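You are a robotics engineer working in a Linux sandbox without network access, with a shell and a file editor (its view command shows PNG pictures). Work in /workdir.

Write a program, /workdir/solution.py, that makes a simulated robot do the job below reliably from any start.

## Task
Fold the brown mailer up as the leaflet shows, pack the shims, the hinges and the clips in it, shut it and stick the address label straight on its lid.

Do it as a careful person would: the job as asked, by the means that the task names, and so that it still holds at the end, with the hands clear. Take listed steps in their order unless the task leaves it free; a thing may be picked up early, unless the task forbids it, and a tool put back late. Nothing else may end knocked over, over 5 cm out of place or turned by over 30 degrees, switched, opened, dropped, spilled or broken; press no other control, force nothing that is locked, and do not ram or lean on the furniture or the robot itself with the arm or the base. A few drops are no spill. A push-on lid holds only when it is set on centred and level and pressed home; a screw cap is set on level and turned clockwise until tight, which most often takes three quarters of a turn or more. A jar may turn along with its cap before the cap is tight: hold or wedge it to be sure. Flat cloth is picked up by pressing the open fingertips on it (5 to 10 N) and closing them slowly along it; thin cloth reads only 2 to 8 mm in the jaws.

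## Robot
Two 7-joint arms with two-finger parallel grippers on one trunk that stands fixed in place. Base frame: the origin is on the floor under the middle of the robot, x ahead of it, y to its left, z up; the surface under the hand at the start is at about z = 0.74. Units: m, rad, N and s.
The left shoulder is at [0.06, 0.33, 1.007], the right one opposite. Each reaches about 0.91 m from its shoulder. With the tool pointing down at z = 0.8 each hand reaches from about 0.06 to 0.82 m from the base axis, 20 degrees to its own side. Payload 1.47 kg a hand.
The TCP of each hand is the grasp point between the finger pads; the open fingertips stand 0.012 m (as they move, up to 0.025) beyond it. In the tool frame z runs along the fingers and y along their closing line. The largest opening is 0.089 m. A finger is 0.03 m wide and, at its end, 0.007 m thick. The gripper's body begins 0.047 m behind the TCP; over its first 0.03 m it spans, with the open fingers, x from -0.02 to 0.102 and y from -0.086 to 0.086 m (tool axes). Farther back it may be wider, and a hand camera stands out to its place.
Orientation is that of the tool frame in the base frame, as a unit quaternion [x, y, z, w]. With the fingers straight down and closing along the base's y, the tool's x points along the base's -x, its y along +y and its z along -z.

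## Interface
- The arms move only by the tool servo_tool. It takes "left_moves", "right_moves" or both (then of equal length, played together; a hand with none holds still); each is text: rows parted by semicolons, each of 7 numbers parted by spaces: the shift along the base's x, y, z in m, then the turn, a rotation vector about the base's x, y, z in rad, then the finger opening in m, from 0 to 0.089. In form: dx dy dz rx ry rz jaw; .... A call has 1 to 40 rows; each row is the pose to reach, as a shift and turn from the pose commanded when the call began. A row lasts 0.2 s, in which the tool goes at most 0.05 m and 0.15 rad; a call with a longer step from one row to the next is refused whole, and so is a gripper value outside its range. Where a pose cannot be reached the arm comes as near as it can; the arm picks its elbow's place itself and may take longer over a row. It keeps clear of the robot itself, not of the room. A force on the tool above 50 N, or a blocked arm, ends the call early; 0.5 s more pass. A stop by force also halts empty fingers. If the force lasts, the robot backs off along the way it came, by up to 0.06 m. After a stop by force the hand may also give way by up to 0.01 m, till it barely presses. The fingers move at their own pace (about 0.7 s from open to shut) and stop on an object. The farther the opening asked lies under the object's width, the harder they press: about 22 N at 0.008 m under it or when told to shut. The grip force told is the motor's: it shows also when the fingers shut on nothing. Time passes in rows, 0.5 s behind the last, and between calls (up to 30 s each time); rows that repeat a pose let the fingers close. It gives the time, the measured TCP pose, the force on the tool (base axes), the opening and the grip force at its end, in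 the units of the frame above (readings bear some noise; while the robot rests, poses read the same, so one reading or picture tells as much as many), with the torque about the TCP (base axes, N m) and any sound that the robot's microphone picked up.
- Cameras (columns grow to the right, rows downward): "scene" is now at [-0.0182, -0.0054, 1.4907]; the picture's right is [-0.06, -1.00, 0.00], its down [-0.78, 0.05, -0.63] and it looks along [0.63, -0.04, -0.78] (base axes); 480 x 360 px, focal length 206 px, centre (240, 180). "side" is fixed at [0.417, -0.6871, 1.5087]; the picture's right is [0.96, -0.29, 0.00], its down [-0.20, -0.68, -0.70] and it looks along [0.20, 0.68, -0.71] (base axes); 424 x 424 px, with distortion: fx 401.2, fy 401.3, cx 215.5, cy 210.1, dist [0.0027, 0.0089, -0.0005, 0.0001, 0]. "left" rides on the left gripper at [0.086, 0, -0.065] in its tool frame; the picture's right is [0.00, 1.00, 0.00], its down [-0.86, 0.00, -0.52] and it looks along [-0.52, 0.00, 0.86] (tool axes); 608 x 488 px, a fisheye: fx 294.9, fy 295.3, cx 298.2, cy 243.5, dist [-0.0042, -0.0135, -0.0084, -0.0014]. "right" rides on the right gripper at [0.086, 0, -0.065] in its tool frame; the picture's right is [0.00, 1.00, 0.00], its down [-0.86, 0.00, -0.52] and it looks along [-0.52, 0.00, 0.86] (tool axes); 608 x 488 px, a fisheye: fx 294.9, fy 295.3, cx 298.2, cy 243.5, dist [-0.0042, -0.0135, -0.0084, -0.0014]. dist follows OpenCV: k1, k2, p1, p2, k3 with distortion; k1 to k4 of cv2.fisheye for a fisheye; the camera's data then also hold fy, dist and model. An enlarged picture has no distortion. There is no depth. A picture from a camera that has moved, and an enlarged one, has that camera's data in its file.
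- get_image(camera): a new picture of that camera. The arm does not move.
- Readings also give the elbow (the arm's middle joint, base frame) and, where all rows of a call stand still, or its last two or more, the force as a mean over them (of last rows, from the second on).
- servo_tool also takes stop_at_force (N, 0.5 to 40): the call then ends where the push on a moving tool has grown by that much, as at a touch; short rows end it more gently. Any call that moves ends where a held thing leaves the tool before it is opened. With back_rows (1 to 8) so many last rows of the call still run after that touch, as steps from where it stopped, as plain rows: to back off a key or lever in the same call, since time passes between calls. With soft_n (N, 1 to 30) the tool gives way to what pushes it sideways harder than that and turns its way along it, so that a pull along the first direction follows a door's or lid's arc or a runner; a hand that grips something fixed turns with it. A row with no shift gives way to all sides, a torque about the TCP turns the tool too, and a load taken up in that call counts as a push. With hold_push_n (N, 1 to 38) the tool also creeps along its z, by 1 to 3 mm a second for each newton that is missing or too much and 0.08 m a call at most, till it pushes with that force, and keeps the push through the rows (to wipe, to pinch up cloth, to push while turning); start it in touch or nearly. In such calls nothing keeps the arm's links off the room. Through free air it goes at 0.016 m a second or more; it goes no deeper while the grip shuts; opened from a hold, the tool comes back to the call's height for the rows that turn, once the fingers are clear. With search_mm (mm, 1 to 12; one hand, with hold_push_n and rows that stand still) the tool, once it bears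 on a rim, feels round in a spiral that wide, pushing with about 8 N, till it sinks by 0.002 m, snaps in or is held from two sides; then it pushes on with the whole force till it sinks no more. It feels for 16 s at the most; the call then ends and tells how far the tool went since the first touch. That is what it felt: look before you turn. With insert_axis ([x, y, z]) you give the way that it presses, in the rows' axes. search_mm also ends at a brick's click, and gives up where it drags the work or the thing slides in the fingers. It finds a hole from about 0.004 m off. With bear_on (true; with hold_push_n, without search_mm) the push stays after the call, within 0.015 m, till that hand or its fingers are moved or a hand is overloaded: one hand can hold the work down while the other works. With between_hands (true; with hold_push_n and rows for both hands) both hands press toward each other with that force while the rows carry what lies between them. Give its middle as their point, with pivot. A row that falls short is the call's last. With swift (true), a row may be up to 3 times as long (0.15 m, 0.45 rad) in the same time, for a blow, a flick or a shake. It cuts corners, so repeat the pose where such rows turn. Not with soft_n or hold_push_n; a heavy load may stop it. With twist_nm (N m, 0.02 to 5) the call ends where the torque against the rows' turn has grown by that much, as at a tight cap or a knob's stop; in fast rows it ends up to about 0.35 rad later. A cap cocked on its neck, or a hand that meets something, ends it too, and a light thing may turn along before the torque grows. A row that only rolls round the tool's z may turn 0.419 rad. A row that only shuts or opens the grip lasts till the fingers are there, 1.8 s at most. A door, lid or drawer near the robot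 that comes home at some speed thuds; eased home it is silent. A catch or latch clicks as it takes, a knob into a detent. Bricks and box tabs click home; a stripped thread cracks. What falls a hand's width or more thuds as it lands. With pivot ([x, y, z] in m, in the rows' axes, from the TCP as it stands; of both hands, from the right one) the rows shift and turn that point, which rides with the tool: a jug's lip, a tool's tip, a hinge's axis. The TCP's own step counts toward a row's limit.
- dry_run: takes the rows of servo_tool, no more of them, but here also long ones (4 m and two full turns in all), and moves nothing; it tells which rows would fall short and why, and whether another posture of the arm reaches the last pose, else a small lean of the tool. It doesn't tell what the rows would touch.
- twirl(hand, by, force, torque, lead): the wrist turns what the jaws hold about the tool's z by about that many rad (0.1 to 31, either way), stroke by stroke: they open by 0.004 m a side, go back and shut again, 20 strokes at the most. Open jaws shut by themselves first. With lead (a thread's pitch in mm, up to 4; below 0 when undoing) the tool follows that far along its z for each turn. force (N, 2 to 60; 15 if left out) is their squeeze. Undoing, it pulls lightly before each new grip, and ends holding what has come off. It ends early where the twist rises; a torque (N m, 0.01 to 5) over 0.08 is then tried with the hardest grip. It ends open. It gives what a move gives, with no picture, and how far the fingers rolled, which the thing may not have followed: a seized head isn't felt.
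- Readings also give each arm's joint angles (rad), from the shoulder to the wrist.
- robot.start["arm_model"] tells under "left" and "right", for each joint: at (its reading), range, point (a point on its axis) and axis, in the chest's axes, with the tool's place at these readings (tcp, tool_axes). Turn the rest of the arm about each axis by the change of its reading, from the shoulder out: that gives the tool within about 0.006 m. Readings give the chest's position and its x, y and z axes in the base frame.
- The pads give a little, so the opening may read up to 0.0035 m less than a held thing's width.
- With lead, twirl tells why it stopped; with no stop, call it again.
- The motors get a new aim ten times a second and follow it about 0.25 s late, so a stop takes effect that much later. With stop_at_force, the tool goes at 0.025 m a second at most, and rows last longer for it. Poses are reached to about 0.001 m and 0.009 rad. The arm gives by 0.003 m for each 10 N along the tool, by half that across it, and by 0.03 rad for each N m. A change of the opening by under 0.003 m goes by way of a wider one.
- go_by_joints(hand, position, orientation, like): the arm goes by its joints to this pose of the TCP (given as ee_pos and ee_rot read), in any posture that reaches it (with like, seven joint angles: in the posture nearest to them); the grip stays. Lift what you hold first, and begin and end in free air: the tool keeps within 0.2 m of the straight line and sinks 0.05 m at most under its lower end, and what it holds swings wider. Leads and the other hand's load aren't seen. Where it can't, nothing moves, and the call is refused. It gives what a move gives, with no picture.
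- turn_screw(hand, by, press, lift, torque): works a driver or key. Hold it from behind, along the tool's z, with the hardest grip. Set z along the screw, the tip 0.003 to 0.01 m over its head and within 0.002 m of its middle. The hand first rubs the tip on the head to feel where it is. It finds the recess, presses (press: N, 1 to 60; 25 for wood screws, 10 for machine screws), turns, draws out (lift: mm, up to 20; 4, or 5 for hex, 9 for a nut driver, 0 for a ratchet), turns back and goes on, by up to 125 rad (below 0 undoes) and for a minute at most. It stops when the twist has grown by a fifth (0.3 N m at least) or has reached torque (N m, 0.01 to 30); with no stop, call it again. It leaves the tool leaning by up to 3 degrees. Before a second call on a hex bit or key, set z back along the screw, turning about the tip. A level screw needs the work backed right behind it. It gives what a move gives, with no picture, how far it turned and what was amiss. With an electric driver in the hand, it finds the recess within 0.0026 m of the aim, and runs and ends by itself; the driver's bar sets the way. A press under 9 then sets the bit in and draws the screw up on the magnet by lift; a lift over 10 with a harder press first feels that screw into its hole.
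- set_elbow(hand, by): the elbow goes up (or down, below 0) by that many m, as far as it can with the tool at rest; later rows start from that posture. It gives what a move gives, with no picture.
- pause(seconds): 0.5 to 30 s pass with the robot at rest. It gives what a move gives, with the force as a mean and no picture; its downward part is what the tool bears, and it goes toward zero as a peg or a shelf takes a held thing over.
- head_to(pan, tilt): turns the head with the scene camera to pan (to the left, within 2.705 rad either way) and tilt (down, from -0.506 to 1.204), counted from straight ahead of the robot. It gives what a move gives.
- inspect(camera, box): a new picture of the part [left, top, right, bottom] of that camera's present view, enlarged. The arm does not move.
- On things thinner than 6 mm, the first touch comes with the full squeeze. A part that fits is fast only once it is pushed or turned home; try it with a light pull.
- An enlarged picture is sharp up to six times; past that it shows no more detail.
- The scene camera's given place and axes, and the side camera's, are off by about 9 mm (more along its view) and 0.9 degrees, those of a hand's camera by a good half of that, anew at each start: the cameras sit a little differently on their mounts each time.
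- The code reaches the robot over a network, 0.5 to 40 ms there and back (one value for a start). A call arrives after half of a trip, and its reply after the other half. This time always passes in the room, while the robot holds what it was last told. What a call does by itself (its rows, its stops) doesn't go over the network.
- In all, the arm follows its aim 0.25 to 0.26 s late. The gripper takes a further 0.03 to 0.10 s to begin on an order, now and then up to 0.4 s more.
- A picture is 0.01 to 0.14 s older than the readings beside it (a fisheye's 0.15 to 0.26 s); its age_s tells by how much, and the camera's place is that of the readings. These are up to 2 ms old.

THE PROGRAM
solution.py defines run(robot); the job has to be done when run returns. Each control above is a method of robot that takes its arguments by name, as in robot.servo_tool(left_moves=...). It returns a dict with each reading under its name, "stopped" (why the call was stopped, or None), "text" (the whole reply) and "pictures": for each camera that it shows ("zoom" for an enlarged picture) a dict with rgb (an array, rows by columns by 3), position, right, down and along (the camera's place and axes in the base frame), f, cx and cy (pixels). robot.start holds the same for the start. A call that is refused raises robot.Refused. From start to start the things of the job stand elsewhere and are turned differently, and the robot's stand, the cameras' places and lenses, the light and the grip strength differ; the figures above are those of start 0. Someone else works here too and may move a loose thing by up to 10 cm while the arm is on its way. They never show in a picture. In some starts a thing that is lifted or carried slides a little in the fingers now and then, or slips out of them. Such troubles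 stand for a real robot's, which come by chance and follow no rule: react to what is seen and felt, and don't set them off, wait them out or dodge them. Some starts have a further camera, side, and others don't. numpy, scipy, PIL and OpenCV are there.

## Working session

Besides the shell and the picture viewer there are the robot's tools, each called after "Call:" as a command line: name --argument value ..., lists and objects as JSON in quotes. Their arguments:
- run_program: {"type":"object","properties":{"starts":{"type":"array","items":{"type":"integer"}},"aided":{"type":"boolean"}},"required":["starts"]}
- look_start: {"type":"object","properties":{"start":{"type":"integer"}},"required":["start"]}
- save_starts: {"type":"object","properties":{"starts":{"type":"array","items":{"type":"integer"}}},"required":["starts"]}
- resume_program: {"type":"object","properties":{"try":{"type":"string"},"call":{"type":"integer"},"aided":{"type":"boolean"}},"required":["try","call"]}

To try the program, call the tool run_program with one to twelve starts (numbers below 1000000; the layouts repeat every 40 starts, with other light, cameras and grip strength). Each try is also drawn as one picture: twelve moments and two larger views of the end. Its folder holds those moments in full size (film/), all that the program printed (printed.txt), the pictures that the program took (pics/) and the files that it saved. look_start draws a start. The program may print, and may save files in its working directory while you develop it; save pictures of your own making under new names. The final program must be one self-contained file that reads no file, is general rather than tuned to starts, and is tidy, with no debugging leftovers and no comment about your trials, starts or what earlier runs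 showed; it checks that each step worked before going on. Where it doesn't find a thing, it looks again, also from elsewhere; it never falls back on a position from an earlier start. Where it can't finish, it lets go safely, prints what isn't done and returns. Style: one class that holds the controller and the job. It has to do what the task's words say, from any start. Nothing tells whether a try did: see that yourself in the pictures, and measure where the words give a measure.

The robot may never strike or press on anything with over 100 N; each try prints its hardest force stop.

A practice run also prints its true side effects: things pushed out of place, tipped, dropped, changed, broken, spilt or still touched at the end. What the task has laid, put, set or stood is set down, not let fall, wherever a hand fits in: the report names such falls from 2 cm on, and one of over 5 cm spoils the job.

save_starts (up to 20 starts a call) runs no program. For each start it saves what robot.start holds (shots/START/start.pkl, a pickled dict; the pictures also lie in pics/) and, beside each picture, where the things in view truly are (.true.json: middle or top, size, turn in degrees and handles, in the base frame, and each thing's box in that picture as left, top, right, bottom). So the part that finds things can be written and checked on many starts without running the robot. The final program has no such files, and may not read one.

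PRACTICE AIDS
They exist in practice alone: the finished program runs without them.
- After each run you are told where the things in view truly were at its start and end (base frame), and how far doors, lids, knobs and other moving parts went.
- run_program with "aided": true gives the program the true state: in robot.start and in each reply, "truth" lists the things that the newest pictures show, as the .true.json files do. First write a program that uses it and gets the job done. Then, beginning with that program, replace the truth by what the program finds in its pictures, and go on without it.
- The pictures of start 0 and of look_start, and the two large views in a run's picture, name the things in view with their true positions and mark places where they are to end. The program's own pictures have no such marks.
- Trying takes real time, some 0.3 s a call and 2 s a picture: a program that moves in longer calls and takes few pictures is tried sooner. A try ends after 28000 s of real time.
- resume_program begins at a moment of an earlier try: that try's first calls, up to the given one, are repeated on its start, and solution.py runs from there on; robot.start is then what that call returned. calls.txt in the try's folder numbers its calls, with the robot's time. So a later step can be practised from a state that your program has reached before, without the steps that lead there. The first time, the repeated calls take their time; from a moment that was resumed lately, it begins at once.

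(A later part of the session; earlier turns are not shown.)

View /workdir/tmp/m.png

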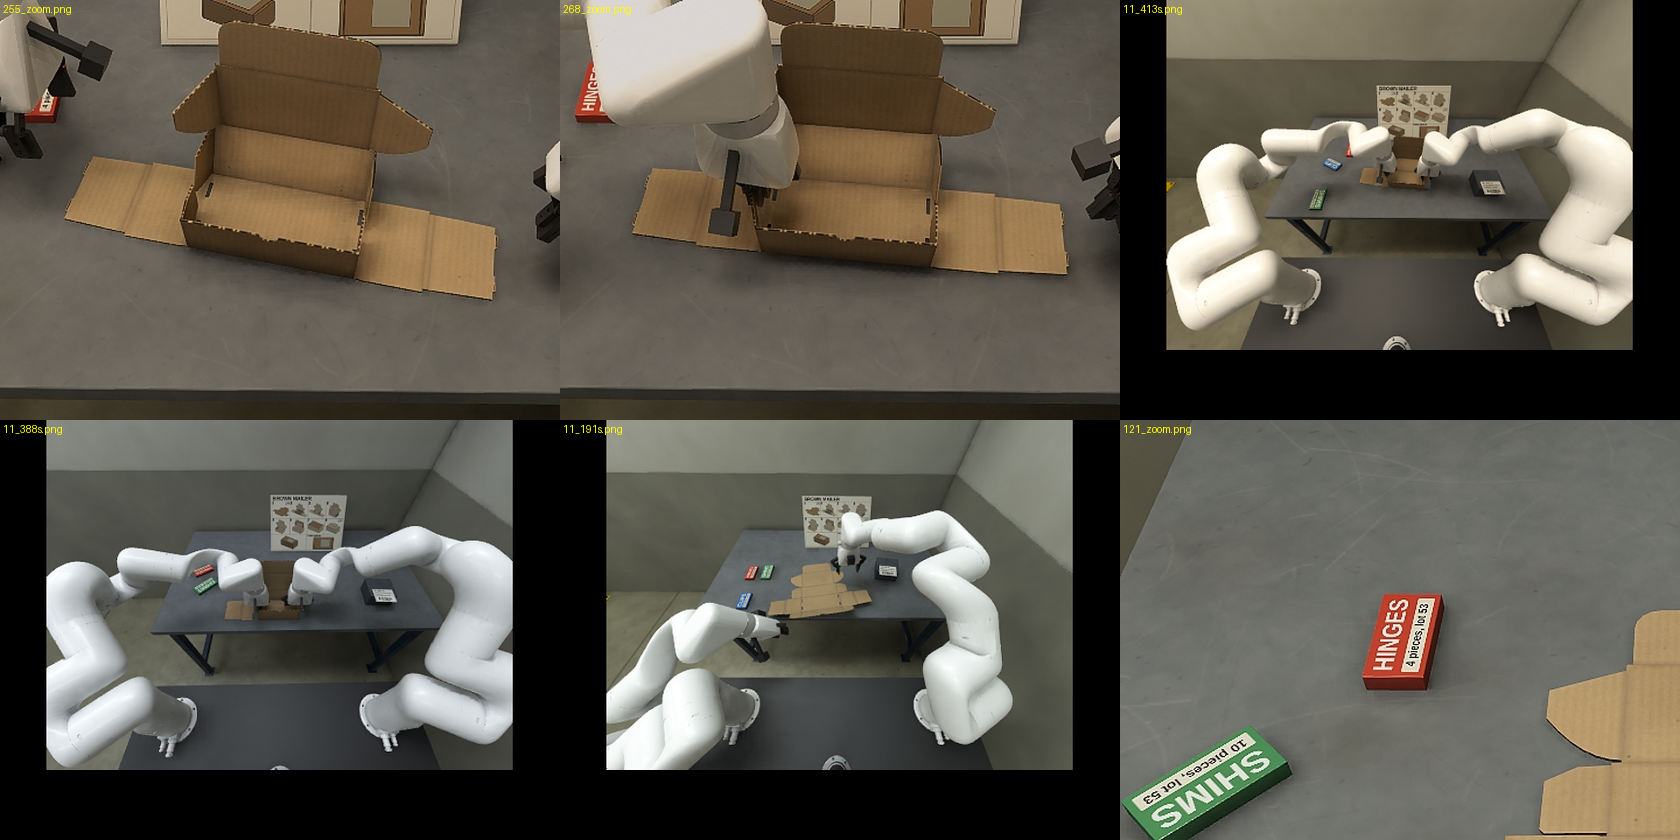

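```bash
cd /workdir; ls; wc -l ctl.py see.py move.py fold.py rest.py dev.py e4.py; cat ctl.py
```

```text
build.sh
card.py
coll.py
ctl.py
data
dev.py
e1.py
e2.py
e3.py
e4.py
ed.py
fold.py
ik.py
last.sh
lay.py
lg.sh
lib.py
lib_old.py
mont.py
move.py
pics
rest.py
runs
see.py
shots
solution.py
start0
steps.py
tmp
vis.py
  285 ctl.py
  213 see.py
  121 move.py
  207 fold.py
  297 rest.py
   66 dev.py
    9 e4.py
 1198 total
import itertools
import re

import cv2
import numpy as np
from scipy.optimize import least_squares
from scipy.spatial.transform import Rotation as Rot

L, R = -1, 1
NAME = {L: 'left', R: 'right'}
TABLE = 740.0
SHOULDER = {L: np.array([60, 330]), R: np.array([60, -330])}
REACH = 715
KEYS = ('u', 'v', 'z', 'a', 'lu', 'lv', 'w', 'ox', 'oy')
D = dict

# Outline of the flat blank, anticlockwise: u runs along the box, v toward its lid, from the middle of its floor.
HALF = [(0, -117), (7.5, -120), (10.5, -127.3), (94.8, -127.3), (94.8, -125.3), (121, -123.8), (146, -109.5), (146, -56.8), (170.2, -56.8),
        (177, -52.6), (247.1, -50), (247.1, -39), (249.4, -37), (249.4, -21), (247.1, -19), (247.1, 19), (249.4, 21), (249.4, 37),
        (247.1, 39), (247.1, 50), (177, 52.6), (170.2, 56.8), (146, 56.8), (146, 109.5), (121, 123.8), (94.8, 125.3), (96, 131.5),
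        (106.5, 135), (117, 141), (135, 157), (149.7, 176), (149.7, 206.5), (87, 229), (82.3, 235.2), (82.3, 279), (79.7, 290),
        (71.7, 298.3), (60.5, 301)]
BLANK = np.array(HALF + [(-u, v) for u, v in HALF[::-1]])
OUTLINE = D(blank=BLANK, strips=BLANK[abs(BLANK[:, 1]) < 57])
# The room that the hands need round the blank while they fold it.
ZONE = np.array([(-280, -150), (280, -150), (325, -60), (325, 60), (280, 150), (170, 235), (95, 315), (-95, 315), (-215, 290),
                 (-215, 215), (-280, 150), (-325, 60), (-325, -60)])
NOTCH = np.array([154, 72.3])
PACKETS = ('shims', 'hinges', 'clips')
# Length, width, and the heights of foot and top over the table.
SIZE = D(blank=(0, 0, 0, 3), strips=(0, 0, 0, 3), tray=(199.6, 114, 0, 75), box=(199.6, 114, 0, 75), label=(90, 70, 75, 75.5),
         clips=(95, 52, 0, 16), hinges=(100, 50, 0, 16), shims=(110, 54, 0, 16))
# The parts of the half-folded mailer's outline that stand out against the table.
PART = D(strips=lambda u, v: abs(u) > 150, tray=lambda u, v: v < 30)
# log(red / green) and log(blue / green), counted from the grey of the table.
HUE = D(card=(0.19, -0.29), clips=(-0.25, 0.27), hinges=(0.45, -0.1), shims=(-0.25, -0.22))
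CELL = 4
GRID = np.stack(np.meshgrid(np.arange(160, 1160, CELL), np.arange(-1000, 1000, CELL), indexing='ij'), -1).astype(float)


def sind(a):
    return np.sin(np.radians(a))


def cosd(a):
    return np.cos(np.radians(a))


def turned(x=0, y=0, z=0):
    """Rotation matrix of a rotation vector in degrees."""
    return Rot.from_rotvec(np.radians([x, y, z])).as_matrix()


def between(a, b):
    """Rotation vector (rad) that takes orientation a to b."""
    return Rot.from_matrix(b @ a.T).as_rotvec()


def wrap(a, low=-180, span=360):
    return (a - low) % span + low


def steps(a, b, size):
    return np.linspace(a, b, int(np.ceil(abs(b - a) / size)) + 1)


def tip_length(w):
    """How far the fingertips stand beyond the TCP at opening w."""
    return np.sqrt(55 ** 2 - (w / 2 - 9) ** 2) - 30


def oblong(length, width):
    return np.array([(-1, -1), (1, -1), (1, 1), (-1, 1)]) * (length / 2, width / 2)


def outline(thing):
    return OUTLINE.get(thing, oblong(*SIZE[thing][:2]))


def placed(points, place):
    """Points (u, v) of something that lies at (x, y, yaw), in the base frame."""
    return np.asarray(points) @ turned(z=place[2])[:2, :2].T + place[:2]


def standing(place):
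    """Origin and axes of something that stands on the table at (x, y, yaw)."""
    return np.array([place[0], place[1], TABLE]), turned(z=place[2])


def drawn(polygons, shape=GRID.shape[:2], corner=GRID[0, 0]):
    """The cells of the table's map that these polygons cover."""
    cells = np.zeros(shape, np.uint8)
    for polygon in polygons:
        cv2.fillPoly(cells, [np.int32(np.round((polygon - corner)[:, ::-1] / CELL * 16))], 1, shift=4)
    return cells


def grown(cells, by):
    return cv2.dilate(np.uint8(cells), cv2.getStructuringElement(cv2.MORPH_ELLIPSE, (2 * round(by / CELL) + 1,) * 2))


def clearance(cells):
    """Distance of every cell of the map from the nearest of these cells."""
    return CELL * cv2.distanceTransform(np.uint8(cells == 0), cv2.DIST_L2, 5)


def lookup(cells, points):
    index = np.clip(np.round((points - GRID[0, 0]) / CELL).astype(int), 0, np.array(cells.shape) - 1)
    return cells[index[..., 0], index[..., 1]]


def largest(cells):
    """The convex hull of the largest patch on the map."""
    rims = cv2.findContours(cv2.morphologyEx(np.uint8(cells), cv2.MORPH_OPEN, np.ones((3, 3))), cv2.RETR_EXTERNAL, cv2.CHAIN_APPROX_SIMPLE)[0]
    return cv2.convexHull(max(rims, key=cv2.contourArea))[:, 0, ::-1] * CELL + GRID[0, 0]


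def apart(a, b):
    """How far two places differ, in mm; a degree counts as 2 mm."""
    return np.hypot(np.linalg.norm(a[:2] - b[:2]), 2 * wrap(a[2] - b[2], -90, 180))


def tries(trouble, count=3):
    """Loop a few times; a loop that is not left by then ends the job."""
    yield from range(count)
    raise RuntimeError(trouble)


def sampled(image, pixels, outside=np.nan):
    pixels = np.float32(pixels - 0.5)
    return cv2.remap(image, pixels[..., 0], pixels[..., 1], cv2.INTER_LINEAR, borderValue=(outside,) * 3)


class Job:
    def __init__(self, robot):
        self.robot = robot
        self.last = robot.start
        self.cmd = {h: self.pose(h) for h in NAME}
        self.jaw = {h: float(np.clip(self.width(h), 0, 89)) for h in NAME}
        self.offset = {h: (0, 0) for h in NAME}
        self.pressing = {}
        self.clicks = 0
        self.load = None
        self.todo = ['fold', 'pack', 'shut', 'label']
        self.mount = {camera: np.zeros(6) for camera in ('scene', *NAME.values())}
        self.grey = {}
        self.at = {}
        self.frame((0, 0, -90))

    # ------------------------------------------------------------ controller

    def pose(self, h):
        return (1000 * np.array(self.last[NAME[h] + '_ee_pos']),
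                Rot.from_quat(self.last[NAME[h] + '_ee_rot']).as_matrix())

    def width(self, h):
        return 1000 * self.last[NAME[h] + '_gripper_width']

    def force(self, h):
        """Force on the tool in the hand's own u, v, z."""
        f = self.last.get(NAME[h] + '_mean force', self.last[NAME[h] + '_ft_force'])
        return self.axes.T @ np.array(f) * [h, 1, 1]

    def frame(self, place):
        """Count waypoints from this (x, y, yaw) on the table."""
        self.place = np.array(place, float)
        self.origin, self.axes = standing(place)

    def point(self, u, v, z):
        return self.origin + self.axes @ [u, v, z]

    def tool(self, h, p):
        u, v, z, a, lu, lv, w, ox, oy = p
        rot = self.axes @ turned(lv, -h * lu) @ turned(z=-90 - h * a) @ np.diag([-1., 1, -1])
        return self.point(h * u, v, z) - rot @ [ox, h * oy, tip_length(w)], rot

    def waypoint(self, h, pose, w, offset):
        """The inverse of tool."""
        rot = self.axes.T @ pose[1]
        axis = np.cross([0, 0, -1], rot[:, 2])
        size = np.linalg.norm(axis)
        lean = np.degrees(axis / max(size, 1e-9) * np.arctan2(size, -rot[2, 2]))
        x = turned(*-lean) @ rot[:, 0]
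        a = wrap(np.degrees(np.arctan2(h * x[0], x[1])), -205 + h * wrap(self.place[2] + 90))
        q = self.axes.T @ (pose[0] - self.origin) + rot @ [offset[0], h * offset[1], tip_length(w)]
        return np.array([h * q[0], q[1], q[2], a, -h * lean[1], lean[0], w, *offset])

    def tip(self, h):
        return self.waypoint(h, self.pose(h), self.width(h), self.offset[h])

    def legs(self, h, ways):
        now, out = self.waypoint(h, self.cmd[h], self.jaw[h], self.offset[h]), []
        for way in ways:
            a = now.copy()
            a[7:] = way.get('ox', now[7]), way.get('oy', now[8])
            a[:3] = self.waypoint(h, self.tool(h, now), now[6], a[7:])[:3]
            now = np.array([way.get(k, a[i]) + way.get('d' + k, 0) for i, k in enumerate(KEYS)], float)
            out.append((a, now))
        self.offset[h] = tuple(now[7:])
        return out

    def go(self, moves, speed=45, turn=8, rest=0, **options):
        """Run each hand through its waypoints, at so many mm and degrees a row at most."""
        moves = {h: [m] if isinstance(m, dict) else list(m) for h, m in moves.items()}
        count = max(map(len, moves.values()))
        legs = {h: self.legs(h, m + [{}] * (count - len(m))) for h, m in moves.items()}
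        rows, jaw = {h: [] for h in legs}, dict(self.jaw)
        for k in range(count):
            n = 1
            for h in legs:
                a, b = legs[h][k]
                poses = [self.tool(h, a + (b - a) * t) for t in np.linspace(0, 1, 9)]
                for p, q in zip(poses, poses[1:]):
                    n = max(n, 8 * np.linalg.norm(q[0] - p[0]) / speed,
                            8 * np.degrees(np.linalg.norm(between(p[1], q[1]))) / turn)
            n = int(np.ceil(n - 1e-3))
            for h in legs:
                a, b = legs[h][k]
                for i in range(1, n + 1):
                    p = a + (b - a) * i / n
                    if i == n or min(abs(p[6] - jaw[h]), abs(p[6] - b[6])) >= 3.2:
                        jaw[h] = p[6]
                    rows[h].append((*self.tool(h, p), jaw[h]))
        return self.play({h: r + r[-1:] * rest for h, r in rows.items()}, **options)

    def play(self, rows, **options):
        """Send absolute rows (position, orientation, opening) to the servo; False if a touch that was asked for ends them."""
        for _ in tries('the arm does not get where it should', 8):
            gap = int(max(max(np.linalg.norm(r[0][0] - self.cmd[h][0]) / 48,
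                              np.linalg.norm(between(self.cmd[h][1], r[0][1])) / 0.146) for h, r in rows.items()))
            for h, r in rows.items():
                p, rot = self.cmd[h]
                turn = np.degrees(between(rot, r[0][1]))
                r[:0] = [(p + (r[0][0] - p) * t, turned(*turn * t) @ rot, r[0][2])
                         for t in np.arange(1, gap + 1) / (gap + 1)]
            n = 0
            while n < 40 and all(n < len(r) and np.linalg.norm(between(self.cmd[h][1], r[n][1])) < 2.9
                                 for h, r in rows.items()):
                n += 1
            text = {NAME[h] + '_moves': '; '.join(
                ' '.join('%.5f' % x for x in [*(p - self.cmd[h][0]) / 1000, *between(self.cmd[h][1], rot), w / 1000])
                for p, rot, w in r[:n]) for h, r in rows.items()}
            self.last = self.robot.servo_tool(**text, **options)
            why = self.last['stopped'] or ''
            short = ''.join(line for line in self.last['text'].split('\n') if 'out of reach' in line)
            if why or short:
                row = re.search(r'row (\d+)', why or short)
                n = min(n, int(row.group(1))) if row else n
            self.heard(why, short)
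            self.clicks += sum(line.count('click') for line in self.last['text'].split('\n') if line.startswith('heard'))
            for h, r in rows.items():
                free = np.linalg.norm(self.force(h)) < 1.8 and n == len(r)
                self.cmd[h] = self.pose(h) if why or short or free else r[n - 1][:2]
                self.jaw[h] = r[n - 1][2]
            holder = [h for h in self.pressing if h not in rows and NAME[h] + ' hand' in why]
            if holder:
                self.press_again(holder[0])
            elif why and 'stop_at_force' in options:
                return False
            elif why and 'held thing' not in why:
                raise RuntimeError('a move was cut short: ' + why)
            rows = {h: r[n - bool(why or short):] for h, r in rows.items()}
            if not any(rows.values()):
                return True

    def swing(self, h, position, rot, like):
        """Go to a pose by the joints, in the posture nearest to the one given."""
        self.last = self.robot.go_by_joints(hand=NAME[h], position=(np.array(position) / 1000).tolist(),
                                            orientation=Rot.from_matrix(rot).as_quat().tolist(), like=like)
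        self.cmd[h] = self.pose(h)

    def aside(self, hands=(L, R), x=300):
        """Raise the hands and take them out of the scene camera's view."""
        for h in hands:
            if np.linalg.norm(self.pose(h)[0] - (x, -540 * h, 1050)) > 20:
                self.rise(h, 230)
                self.swing(h, (x, -540 * h, 1050), np.diag([1., -1, -1]), [-0.6 * h, 0, 0, 1.6, 0, 1.6, -0.6 * h])

    def rise(self, h, z):
        """Lift the hand to at least that height; a far-stretched one comes nearer as it rises."""
        at = self.tip(h)
        if at[2] < z:
            inward = SHOULDER[h] - self.pose(h)[0][:2]
            back = inward @ self.axes[:2, :2] * max(0, 1 - 670 / np.linalg.norm(inward)) * (z > 120)
            self.go({h: [D(z=max(at[2], min(z, 120))), D(z=z, du=h * back[0], dv=back[1])]})
```

```bash
cd /workdir; cat fold.py
```

```text
    # ------------------------------------------------------------ pressing and lifting card

    def deeper(self, h, u, v, depth):
        """The aim that presses straight down: a loaded arm gives way outward from its shoulder."""
        d = self.axes.T @ (np.append(SHOULDER[h], TABLE) - self.point(h * u, v, 0))
        d = d[:2] / np.linalg.norm(d[:2]) * 0.43 * depth
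        return D(u=u + h * d[0], v=v + d[1])

    def press(self, h, depth=15, **at):
        """Hold the flat card down with the open fingertips."""
        z = 3 + 15 * sind(abs(at.get('lu', 0)))
        self.go({h: [D(z=max(self.tip(h)[2], 45)), D({'lu': 0, 'lv': 0, 'w': 89, **at}, ox=0, oy=0), D(z=z + 14)]})
        self.pressing[h] = [D(self.deeper(h, at['u'], at['v'], d), z=z - d) for d in (0, 2, depth)]
        self.go({h: [D(z=z + 7), D(z=z + 3)] + self.pressing[h]}, speed=5)
        self.note('press', h)

    def press_again(self, h):
        self.cmd[h] = self.pose(h)
        self.go({h: self.pressing[h]}, speed=5)
        self.note('press again', h)

    def let_go(self, h, z=60):
        del self.pressing[h]
        at = self.tip(h)
        self.go({h: [D(u=at[0], v=at[1], z=at[2] + 1), D(dz=4), D(dz=10), D(z=z)]}, speed=20)

    def bear(self, h, u, v, force):
        """Push straight down at a place until the hand bears that force."""
        for _ in range(8):
            at, down = self.tip(h), min((force - self.force(h)[2]) / 2, 6)
            if down < 1:
                break
            aim = self.deeper(h, u, v, down * (self.force(h)[2] > 3))
            self.go({h: D(du=aim['u'] - at[0], dv=aim['v'] - at[1], dz=-down)}, speed=4)
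            self.note('bear', h)

    def follow(self, h, path, **options):
        """Run a path whose u, v, z count from its first point, which is where the hand aims now."""
        self.go({h: [{**{k: x for k, x in b.items() if k not in 'uvz'}, **{'d' + k: b[k] - a[k] for k in 'uvz' if k in b}}
                     for a, b in zip(path, path[1:])]}, **options)

    def peel(self, h, edge, out, a, w, length, bias):
        """Lift a free edge off the table. One finger bears on the edge and raises it by friction,
        while the hand rolls and turns the other finger in below it."""
        edge, out = np.array(edge, float), np.array(out, float)
        face = -15 * np.sign(out @ [sind(a), cosd(a)])
        across = -np.array([cosd(a), -sind(a)]) * np.sign(-face)
        half, lift = w / 2 + 3.3, 12
        start = edge - across * half + 4 * out
        self.go({h: [D(u=start[0], v=start[1], z=40, a=a + 4.5, lu=0, lv=0, w=w, ox=face, oy=-np.sign(face) * half), D(z=3)]})
        self.go({h: D(z=0.1)}, speed=1.5)
        before = self.force(h)[:2] @ out
        for i in range(8):
            step = -out * (1.3 if i else 2)
            self.go({h: D(du=step[0], dv=step[1], z=0.1)}, speed=1.5)
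            if self.force(h)[:2] @ out - before > 2.2:
                break
        else:
            raise RuntimeError('the edge of the card was not felt')
        self.note('touch', h)
        roll = -across * np.degrees(np.arcsin((lift - 2.5) / (2 * half + 3)))
        path = [D(u=bias * out[0], v=bias * out[1], z=0)]
        for z in (0, 0, 0, 2, 4, 7, lift):
            back, lean = -out * z * z / 2 / length, roll * max(0, z - 2.5) / (lift - 2.5)
            path.append(D(u=back[0], v=back[1], z=z, lu=lean[0], lv=lean[1]))
        self.follow(h, path + [D(path[-1], a=a - 1)], turn=5)
        self.note('yaw', h)
        return roll

    # ------------------------------------------------------------ folding

    def crease_first(self, h):
        """With the back wall held flat, swing the front edge up: both long creases take a set."""
        self.go({-h: D(u=0, v=108, z=45, a=0, lu=0, lv=0, w=89, ox=0, oy=0), h: D(u=0, v=-150, z=60, a=-175, lu=0, lv=0, w=36, ox=0, oy=0)})
        self.press(-h, u=0, v=108, a=0, depth=20)
        floor = list(itertools.product(range(0, 81, 10), (-40, -25, -10), [3]))
        for _ in tries('the front edge does not lift', 5):
            roll = self.peel(h, (0, -127.3), (0, -1), -180, 36, 183, 2.5)
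            path = []
            for back in steps(3, 54, 4):
                both = back + np.interp(back, [3, 10, 25, 45, 66], [1, 8, 20, 32, 40])
                path.append(D(v=np.interp(back, [3, 15], [0, 1.5]) - 111 * cosd(back) - 72 * cosd(both),
                              z=111 * sind(back) + 72 * sind(both),
                              lu=np.interp(back, [3, 40], [roll[0], -25]), lv=np.interp(back, [20, 54], [0, 14])))
            self.follow(h, path)
            flat = self.shows(self.look('scene', self.place, 460), 'card', floor)
            self.note('swung %.2f' % flat, h)
            self.go({h: [D(dv=-60, dz=-10), D(v=-170, z=110)]})
            if flat < 0.3:
                break
        self.let_go(-h)

    def crease_hard(self, h, u, sign, reach):
        """Press a wall that lies folded to 138 degrees further down, so that it will stand upright."""
        at = lambda t: (sign * (55.5 + 65 * cosd(t) + 1.5 * sind(t)) + reach, 1.5 + 65 * sind(t) - 1.5 * cosd(t))
        aim = lambda t, depth: D(self.deeper(h, u, at(t)[0], depth), z=at(t)[1] - depth)
        depth = 15
        self.go({h: [aim(142, 5), aim(148, 11), aim(156, depth)]}, speed=7)
        for _ in range(4):
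            self.note('hard', h)
            missing = self.tip(h)[2] - at(155)[1]
            if missing < 1 or np.linalg.norm(self.force(h)) > 34:
                break
            depth += min(missing, 4)
            self.go({h: aim(156, depth)}, speed=7)
        self.go({h: [aim(150, 4), aim(145, 0), aim(136, 0)]}, speed=10)

    def raise_back(self, h):
        arc = lambda t: D(u=55, v=55.5 + 205 * cosd(t) + 15 * sind(t), z=205 * sind(t) - 15 * cosd(t), lu=-50, ox=0)
        slide = lambda s, lean: D(u=np.interp(lean, [0, 50], [40, 65]), v=62 + s * cosd(137), z=3 + s * sind(137), lu=-lean, ox=-15)
        self.go({h: [D(u=125, v=250, z=90, a=-90, lu=-50, lv=0, w=0, ox=0, oy=0), D(z=16), D(u=55)]})
        self.note('ramp', h)
        self.go({h: [arc(t) for t in steps(12, 134, 9)] + [slide(170, 45), slide(65, 0)]})
        self.crease_hard(h, 40, 1, 6.5)
        self.go({h: [slide(170, 45)] + [arc(t) for t in steps(134, 100, 9) ] + [arc(t) for t in steps(94, 76, 4.5)] + [D(u=200)]})

    def raise_front(self, h):
        def arc(t):
            if t < 90:
                return D(v=-55.5 - 72 * cosd(t), z=max(72 * sind(t) - 12, 3), lv=np.interp(t, [30, 70], [15, 0]))
            return D(v=-55.5 - 64 * cosd(t), z=64 * sind(t) + 2)
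        self.go({h: [D(u=130, v=-140, z=100, a=-150, lu=0), D(u=-65, v=-140, z=60, a=-180, lu=0, lv=15, w=0, ox=-15, oy=0), D(z=8)]
                 + [arc(t) for t in steps(20, 138, 8)]})
        self.crease_hard(h, -65, -1, -6)
        self.go({h: [arc(t) for t in (126, 116, 108, 100, 94, 88, 82, 76)] + [D(v=-110, z=100)]})

    def fold_back_ear(self, h):
        """Sweep the ear round its crease from under the lid's wing, almost flat onto its wall."""
        at = lambda u, v, z, out=0, fore=16, a=-90: D(u=u, v=v, z=z, lu=-out, lv=fore, a=a)
        self.go({h: [D(at(215, 95, 70, 50, -10, -170), w=0, ox=15, oy=0), at(135, 92, 14, 50, -10, -170), at(135, 54, 14, 50, -10, -170),
                     at(129, 38, 15, 50, -8, -170), at(120, 27, 17, 50, -4, -170), at(111, 21, 19, 48, 5, -165),
                     at(105, 20, 18, 28, 18, -125), at(98, 20, 14), at(56, 22, 10), at(40, 38, 10, 0, 23)]})
        self.note('ear', h)
        self.go({h: [at(46, 26, 10, 0, 18), at(60, 20, 10), at(88, 18, 11), at(114, 18, 12, 5), at(170, 10, 90, 5, 10)]})
        self.note('ear rest')

    def stand_back_wall(self, h):
        """Push the lid's wing forward and ease it back: the wall then rests as upright as it can."""
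        self.go({h: [D(u=215, v=60, z=120, a=-90, lu=-66, lv=0, w=0, ox=0, oy=0), D(u=195, v=160), D(u=132), D(v=100, z=130), D(v=58, z=135)]})
        self.note('stood', h)
        self.go({h: D(v=98, z=133)}, speed=8)
        self.go({h: [D(u=200, v=105)]})
        self.note('stood rest')

    def fold_front_ear(self, h):
        at = lambda u, v, z, fore=0: D(u=u, v=v, z=z, lu=-18, lv=fore)
        self.go({h: [D(at(190, -110, 90), a=-180, w=0, ox=0, oy=0), at(135, -108, 12, 15), at(135, -68, 12, 15), at(130, -46, 12, 15),
                     at(118, -29, 13, 12), at(106, -20, 13), at(90, -19, 11), at(56, -19, 10), at(44, -30, 10, -5)]})
        self.note('ear', h)
        self.go({h: [at(50, -20, 9), at(90, -19, 10), at(116, -19, 12), at(170, -19, 80)]})
        self.note('ear rest')

    def square_walls(self, h):
        """Pinch the tips of both ears and push them down to the floor: that draws both long walls upright."""
        self.go({h: [D(u=205, v=-10, z=100, lu=0, w=44, ox=0, oy=0), D(a=-180, lv=6), D(u=102, v=0)]})
        for z, force in ((15, 12), (19, 22)):
            self.go({h: [D(z=z), D(u=95.5, w=30), D(w=0)]}, rest=1)
            self.note('pinch %.1f' % self.width(h), h)
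            self.bear(h, 95.5, 0, force)
            if z < 19:
                self.go({h: [D(u=95.5, v=0, z=self.tip(h)[2] + 4), D(w=30)]}, speed=6)

    def raise_side(self, h):
        """Swing a side up and over, turning the hand on the way so that its jaws straddle the wall."""
        roll = self.peel(h, (250.5, 0), (1, 0), -90, 52, 150, 1.5)
        def at(k):
            outer, top = (np.interp(k, range(5), x) for x in ([4, 10, 30, 60, 88], [1, 6, 20, 35, 45]))
            both = outer + top
            r = 78 - np.interp(both, [40, 90, 130], [0, 8, 18])
            return D(u=72 * cosd(outer) + r * cosd(both), lv=roll[1] * np.interp(both, [5, 40], [1, 0]),
                     z=72 * sind(outer) + r * sind(both) - np.interp(both, [5, 40, 90, 110], [0, 10, 5, 0]))
        self.follow(h, [at(k) for k in np.arange(0, 2.1, 0.25)])
        self.note('up', h)
        path = []
        for t in np.linspace(0, 1, 7)[1:]:
            way, w = at(2 + 2 * t), 52 + 23 * t
            path.append(D(way, u=way['u'] + 98.3, v=29 * (1 - t), a=-90 - 90 * t, lu=-18 * t, lv=7 * t, w=w, ox=15 * (1 - t), oy=w / 2 + 3.3 * (1 + t)))
        self.go({h: path})
        self.note('turned', h)
        self.go({h: D(u=54, z=84, w=58, lu=-18, oy=29)})
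        self.note('over', h)

    def roll_in(self, h):
        """Squeeze the inner wall's foot over its slots, then bear down on the wall with the palm till the tabs click."""
        at = lambda u, z, w, lean=0: D(u=u, v=0, z=z, w=w, lu=-lean, oy=w / 2)
        self.go({h: [at(56, 52, 46, 8), at(62, 36, 39), at(63, 24, 37), at(64, 10, 36)]}, speed=25)
        self.note('low', h)
        self.go({h: [at(74, 10, 26), at(82, 11, 16), at(94.5, 13, 0)]}, speed=5, rest=2)
        self.note('squeezed w%.1f' % self.width(h), h)
        self.go({h: D(w=7.5, oy=0)}, rest=2)
        u, self.clicks = self.tip(h)[0] + 1, 0
        for depth in (7, 12, 16, 19, 22):
            self.go({h: D(self.deeper(h, u + 0.2 * depth, 0, depth), z=9 - depth)}, speed=4, rest=1)
            self.note('palm w%.1f' % self.width(h), h)
            u += np.clip(0.4 * self.force(h)[0], -2, 2)
            if self.clicks >= 2 and self.force(h)[2] > 30:
                break
        at = self.tip(h)
        self.go({h: D(self.deeper(h, at[0], at[1], 4), z=at[2] - 4, w=0)})
        self.note('rolled', h)
        if self.clicks < 2:
            raise RuntimeError('the tabs do not click home')

    def unhand(self, h, z=100):
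        """Open the jaws round a wall and lift them off it."""
        at = self.tip(h)
        self.go({h: [D(u=at[0], v=at[1], z=at[2] + 1), D(w=26), D(z=z, dv=(at[2] - z) * np.tan(np.radians(at[5])))]})
```

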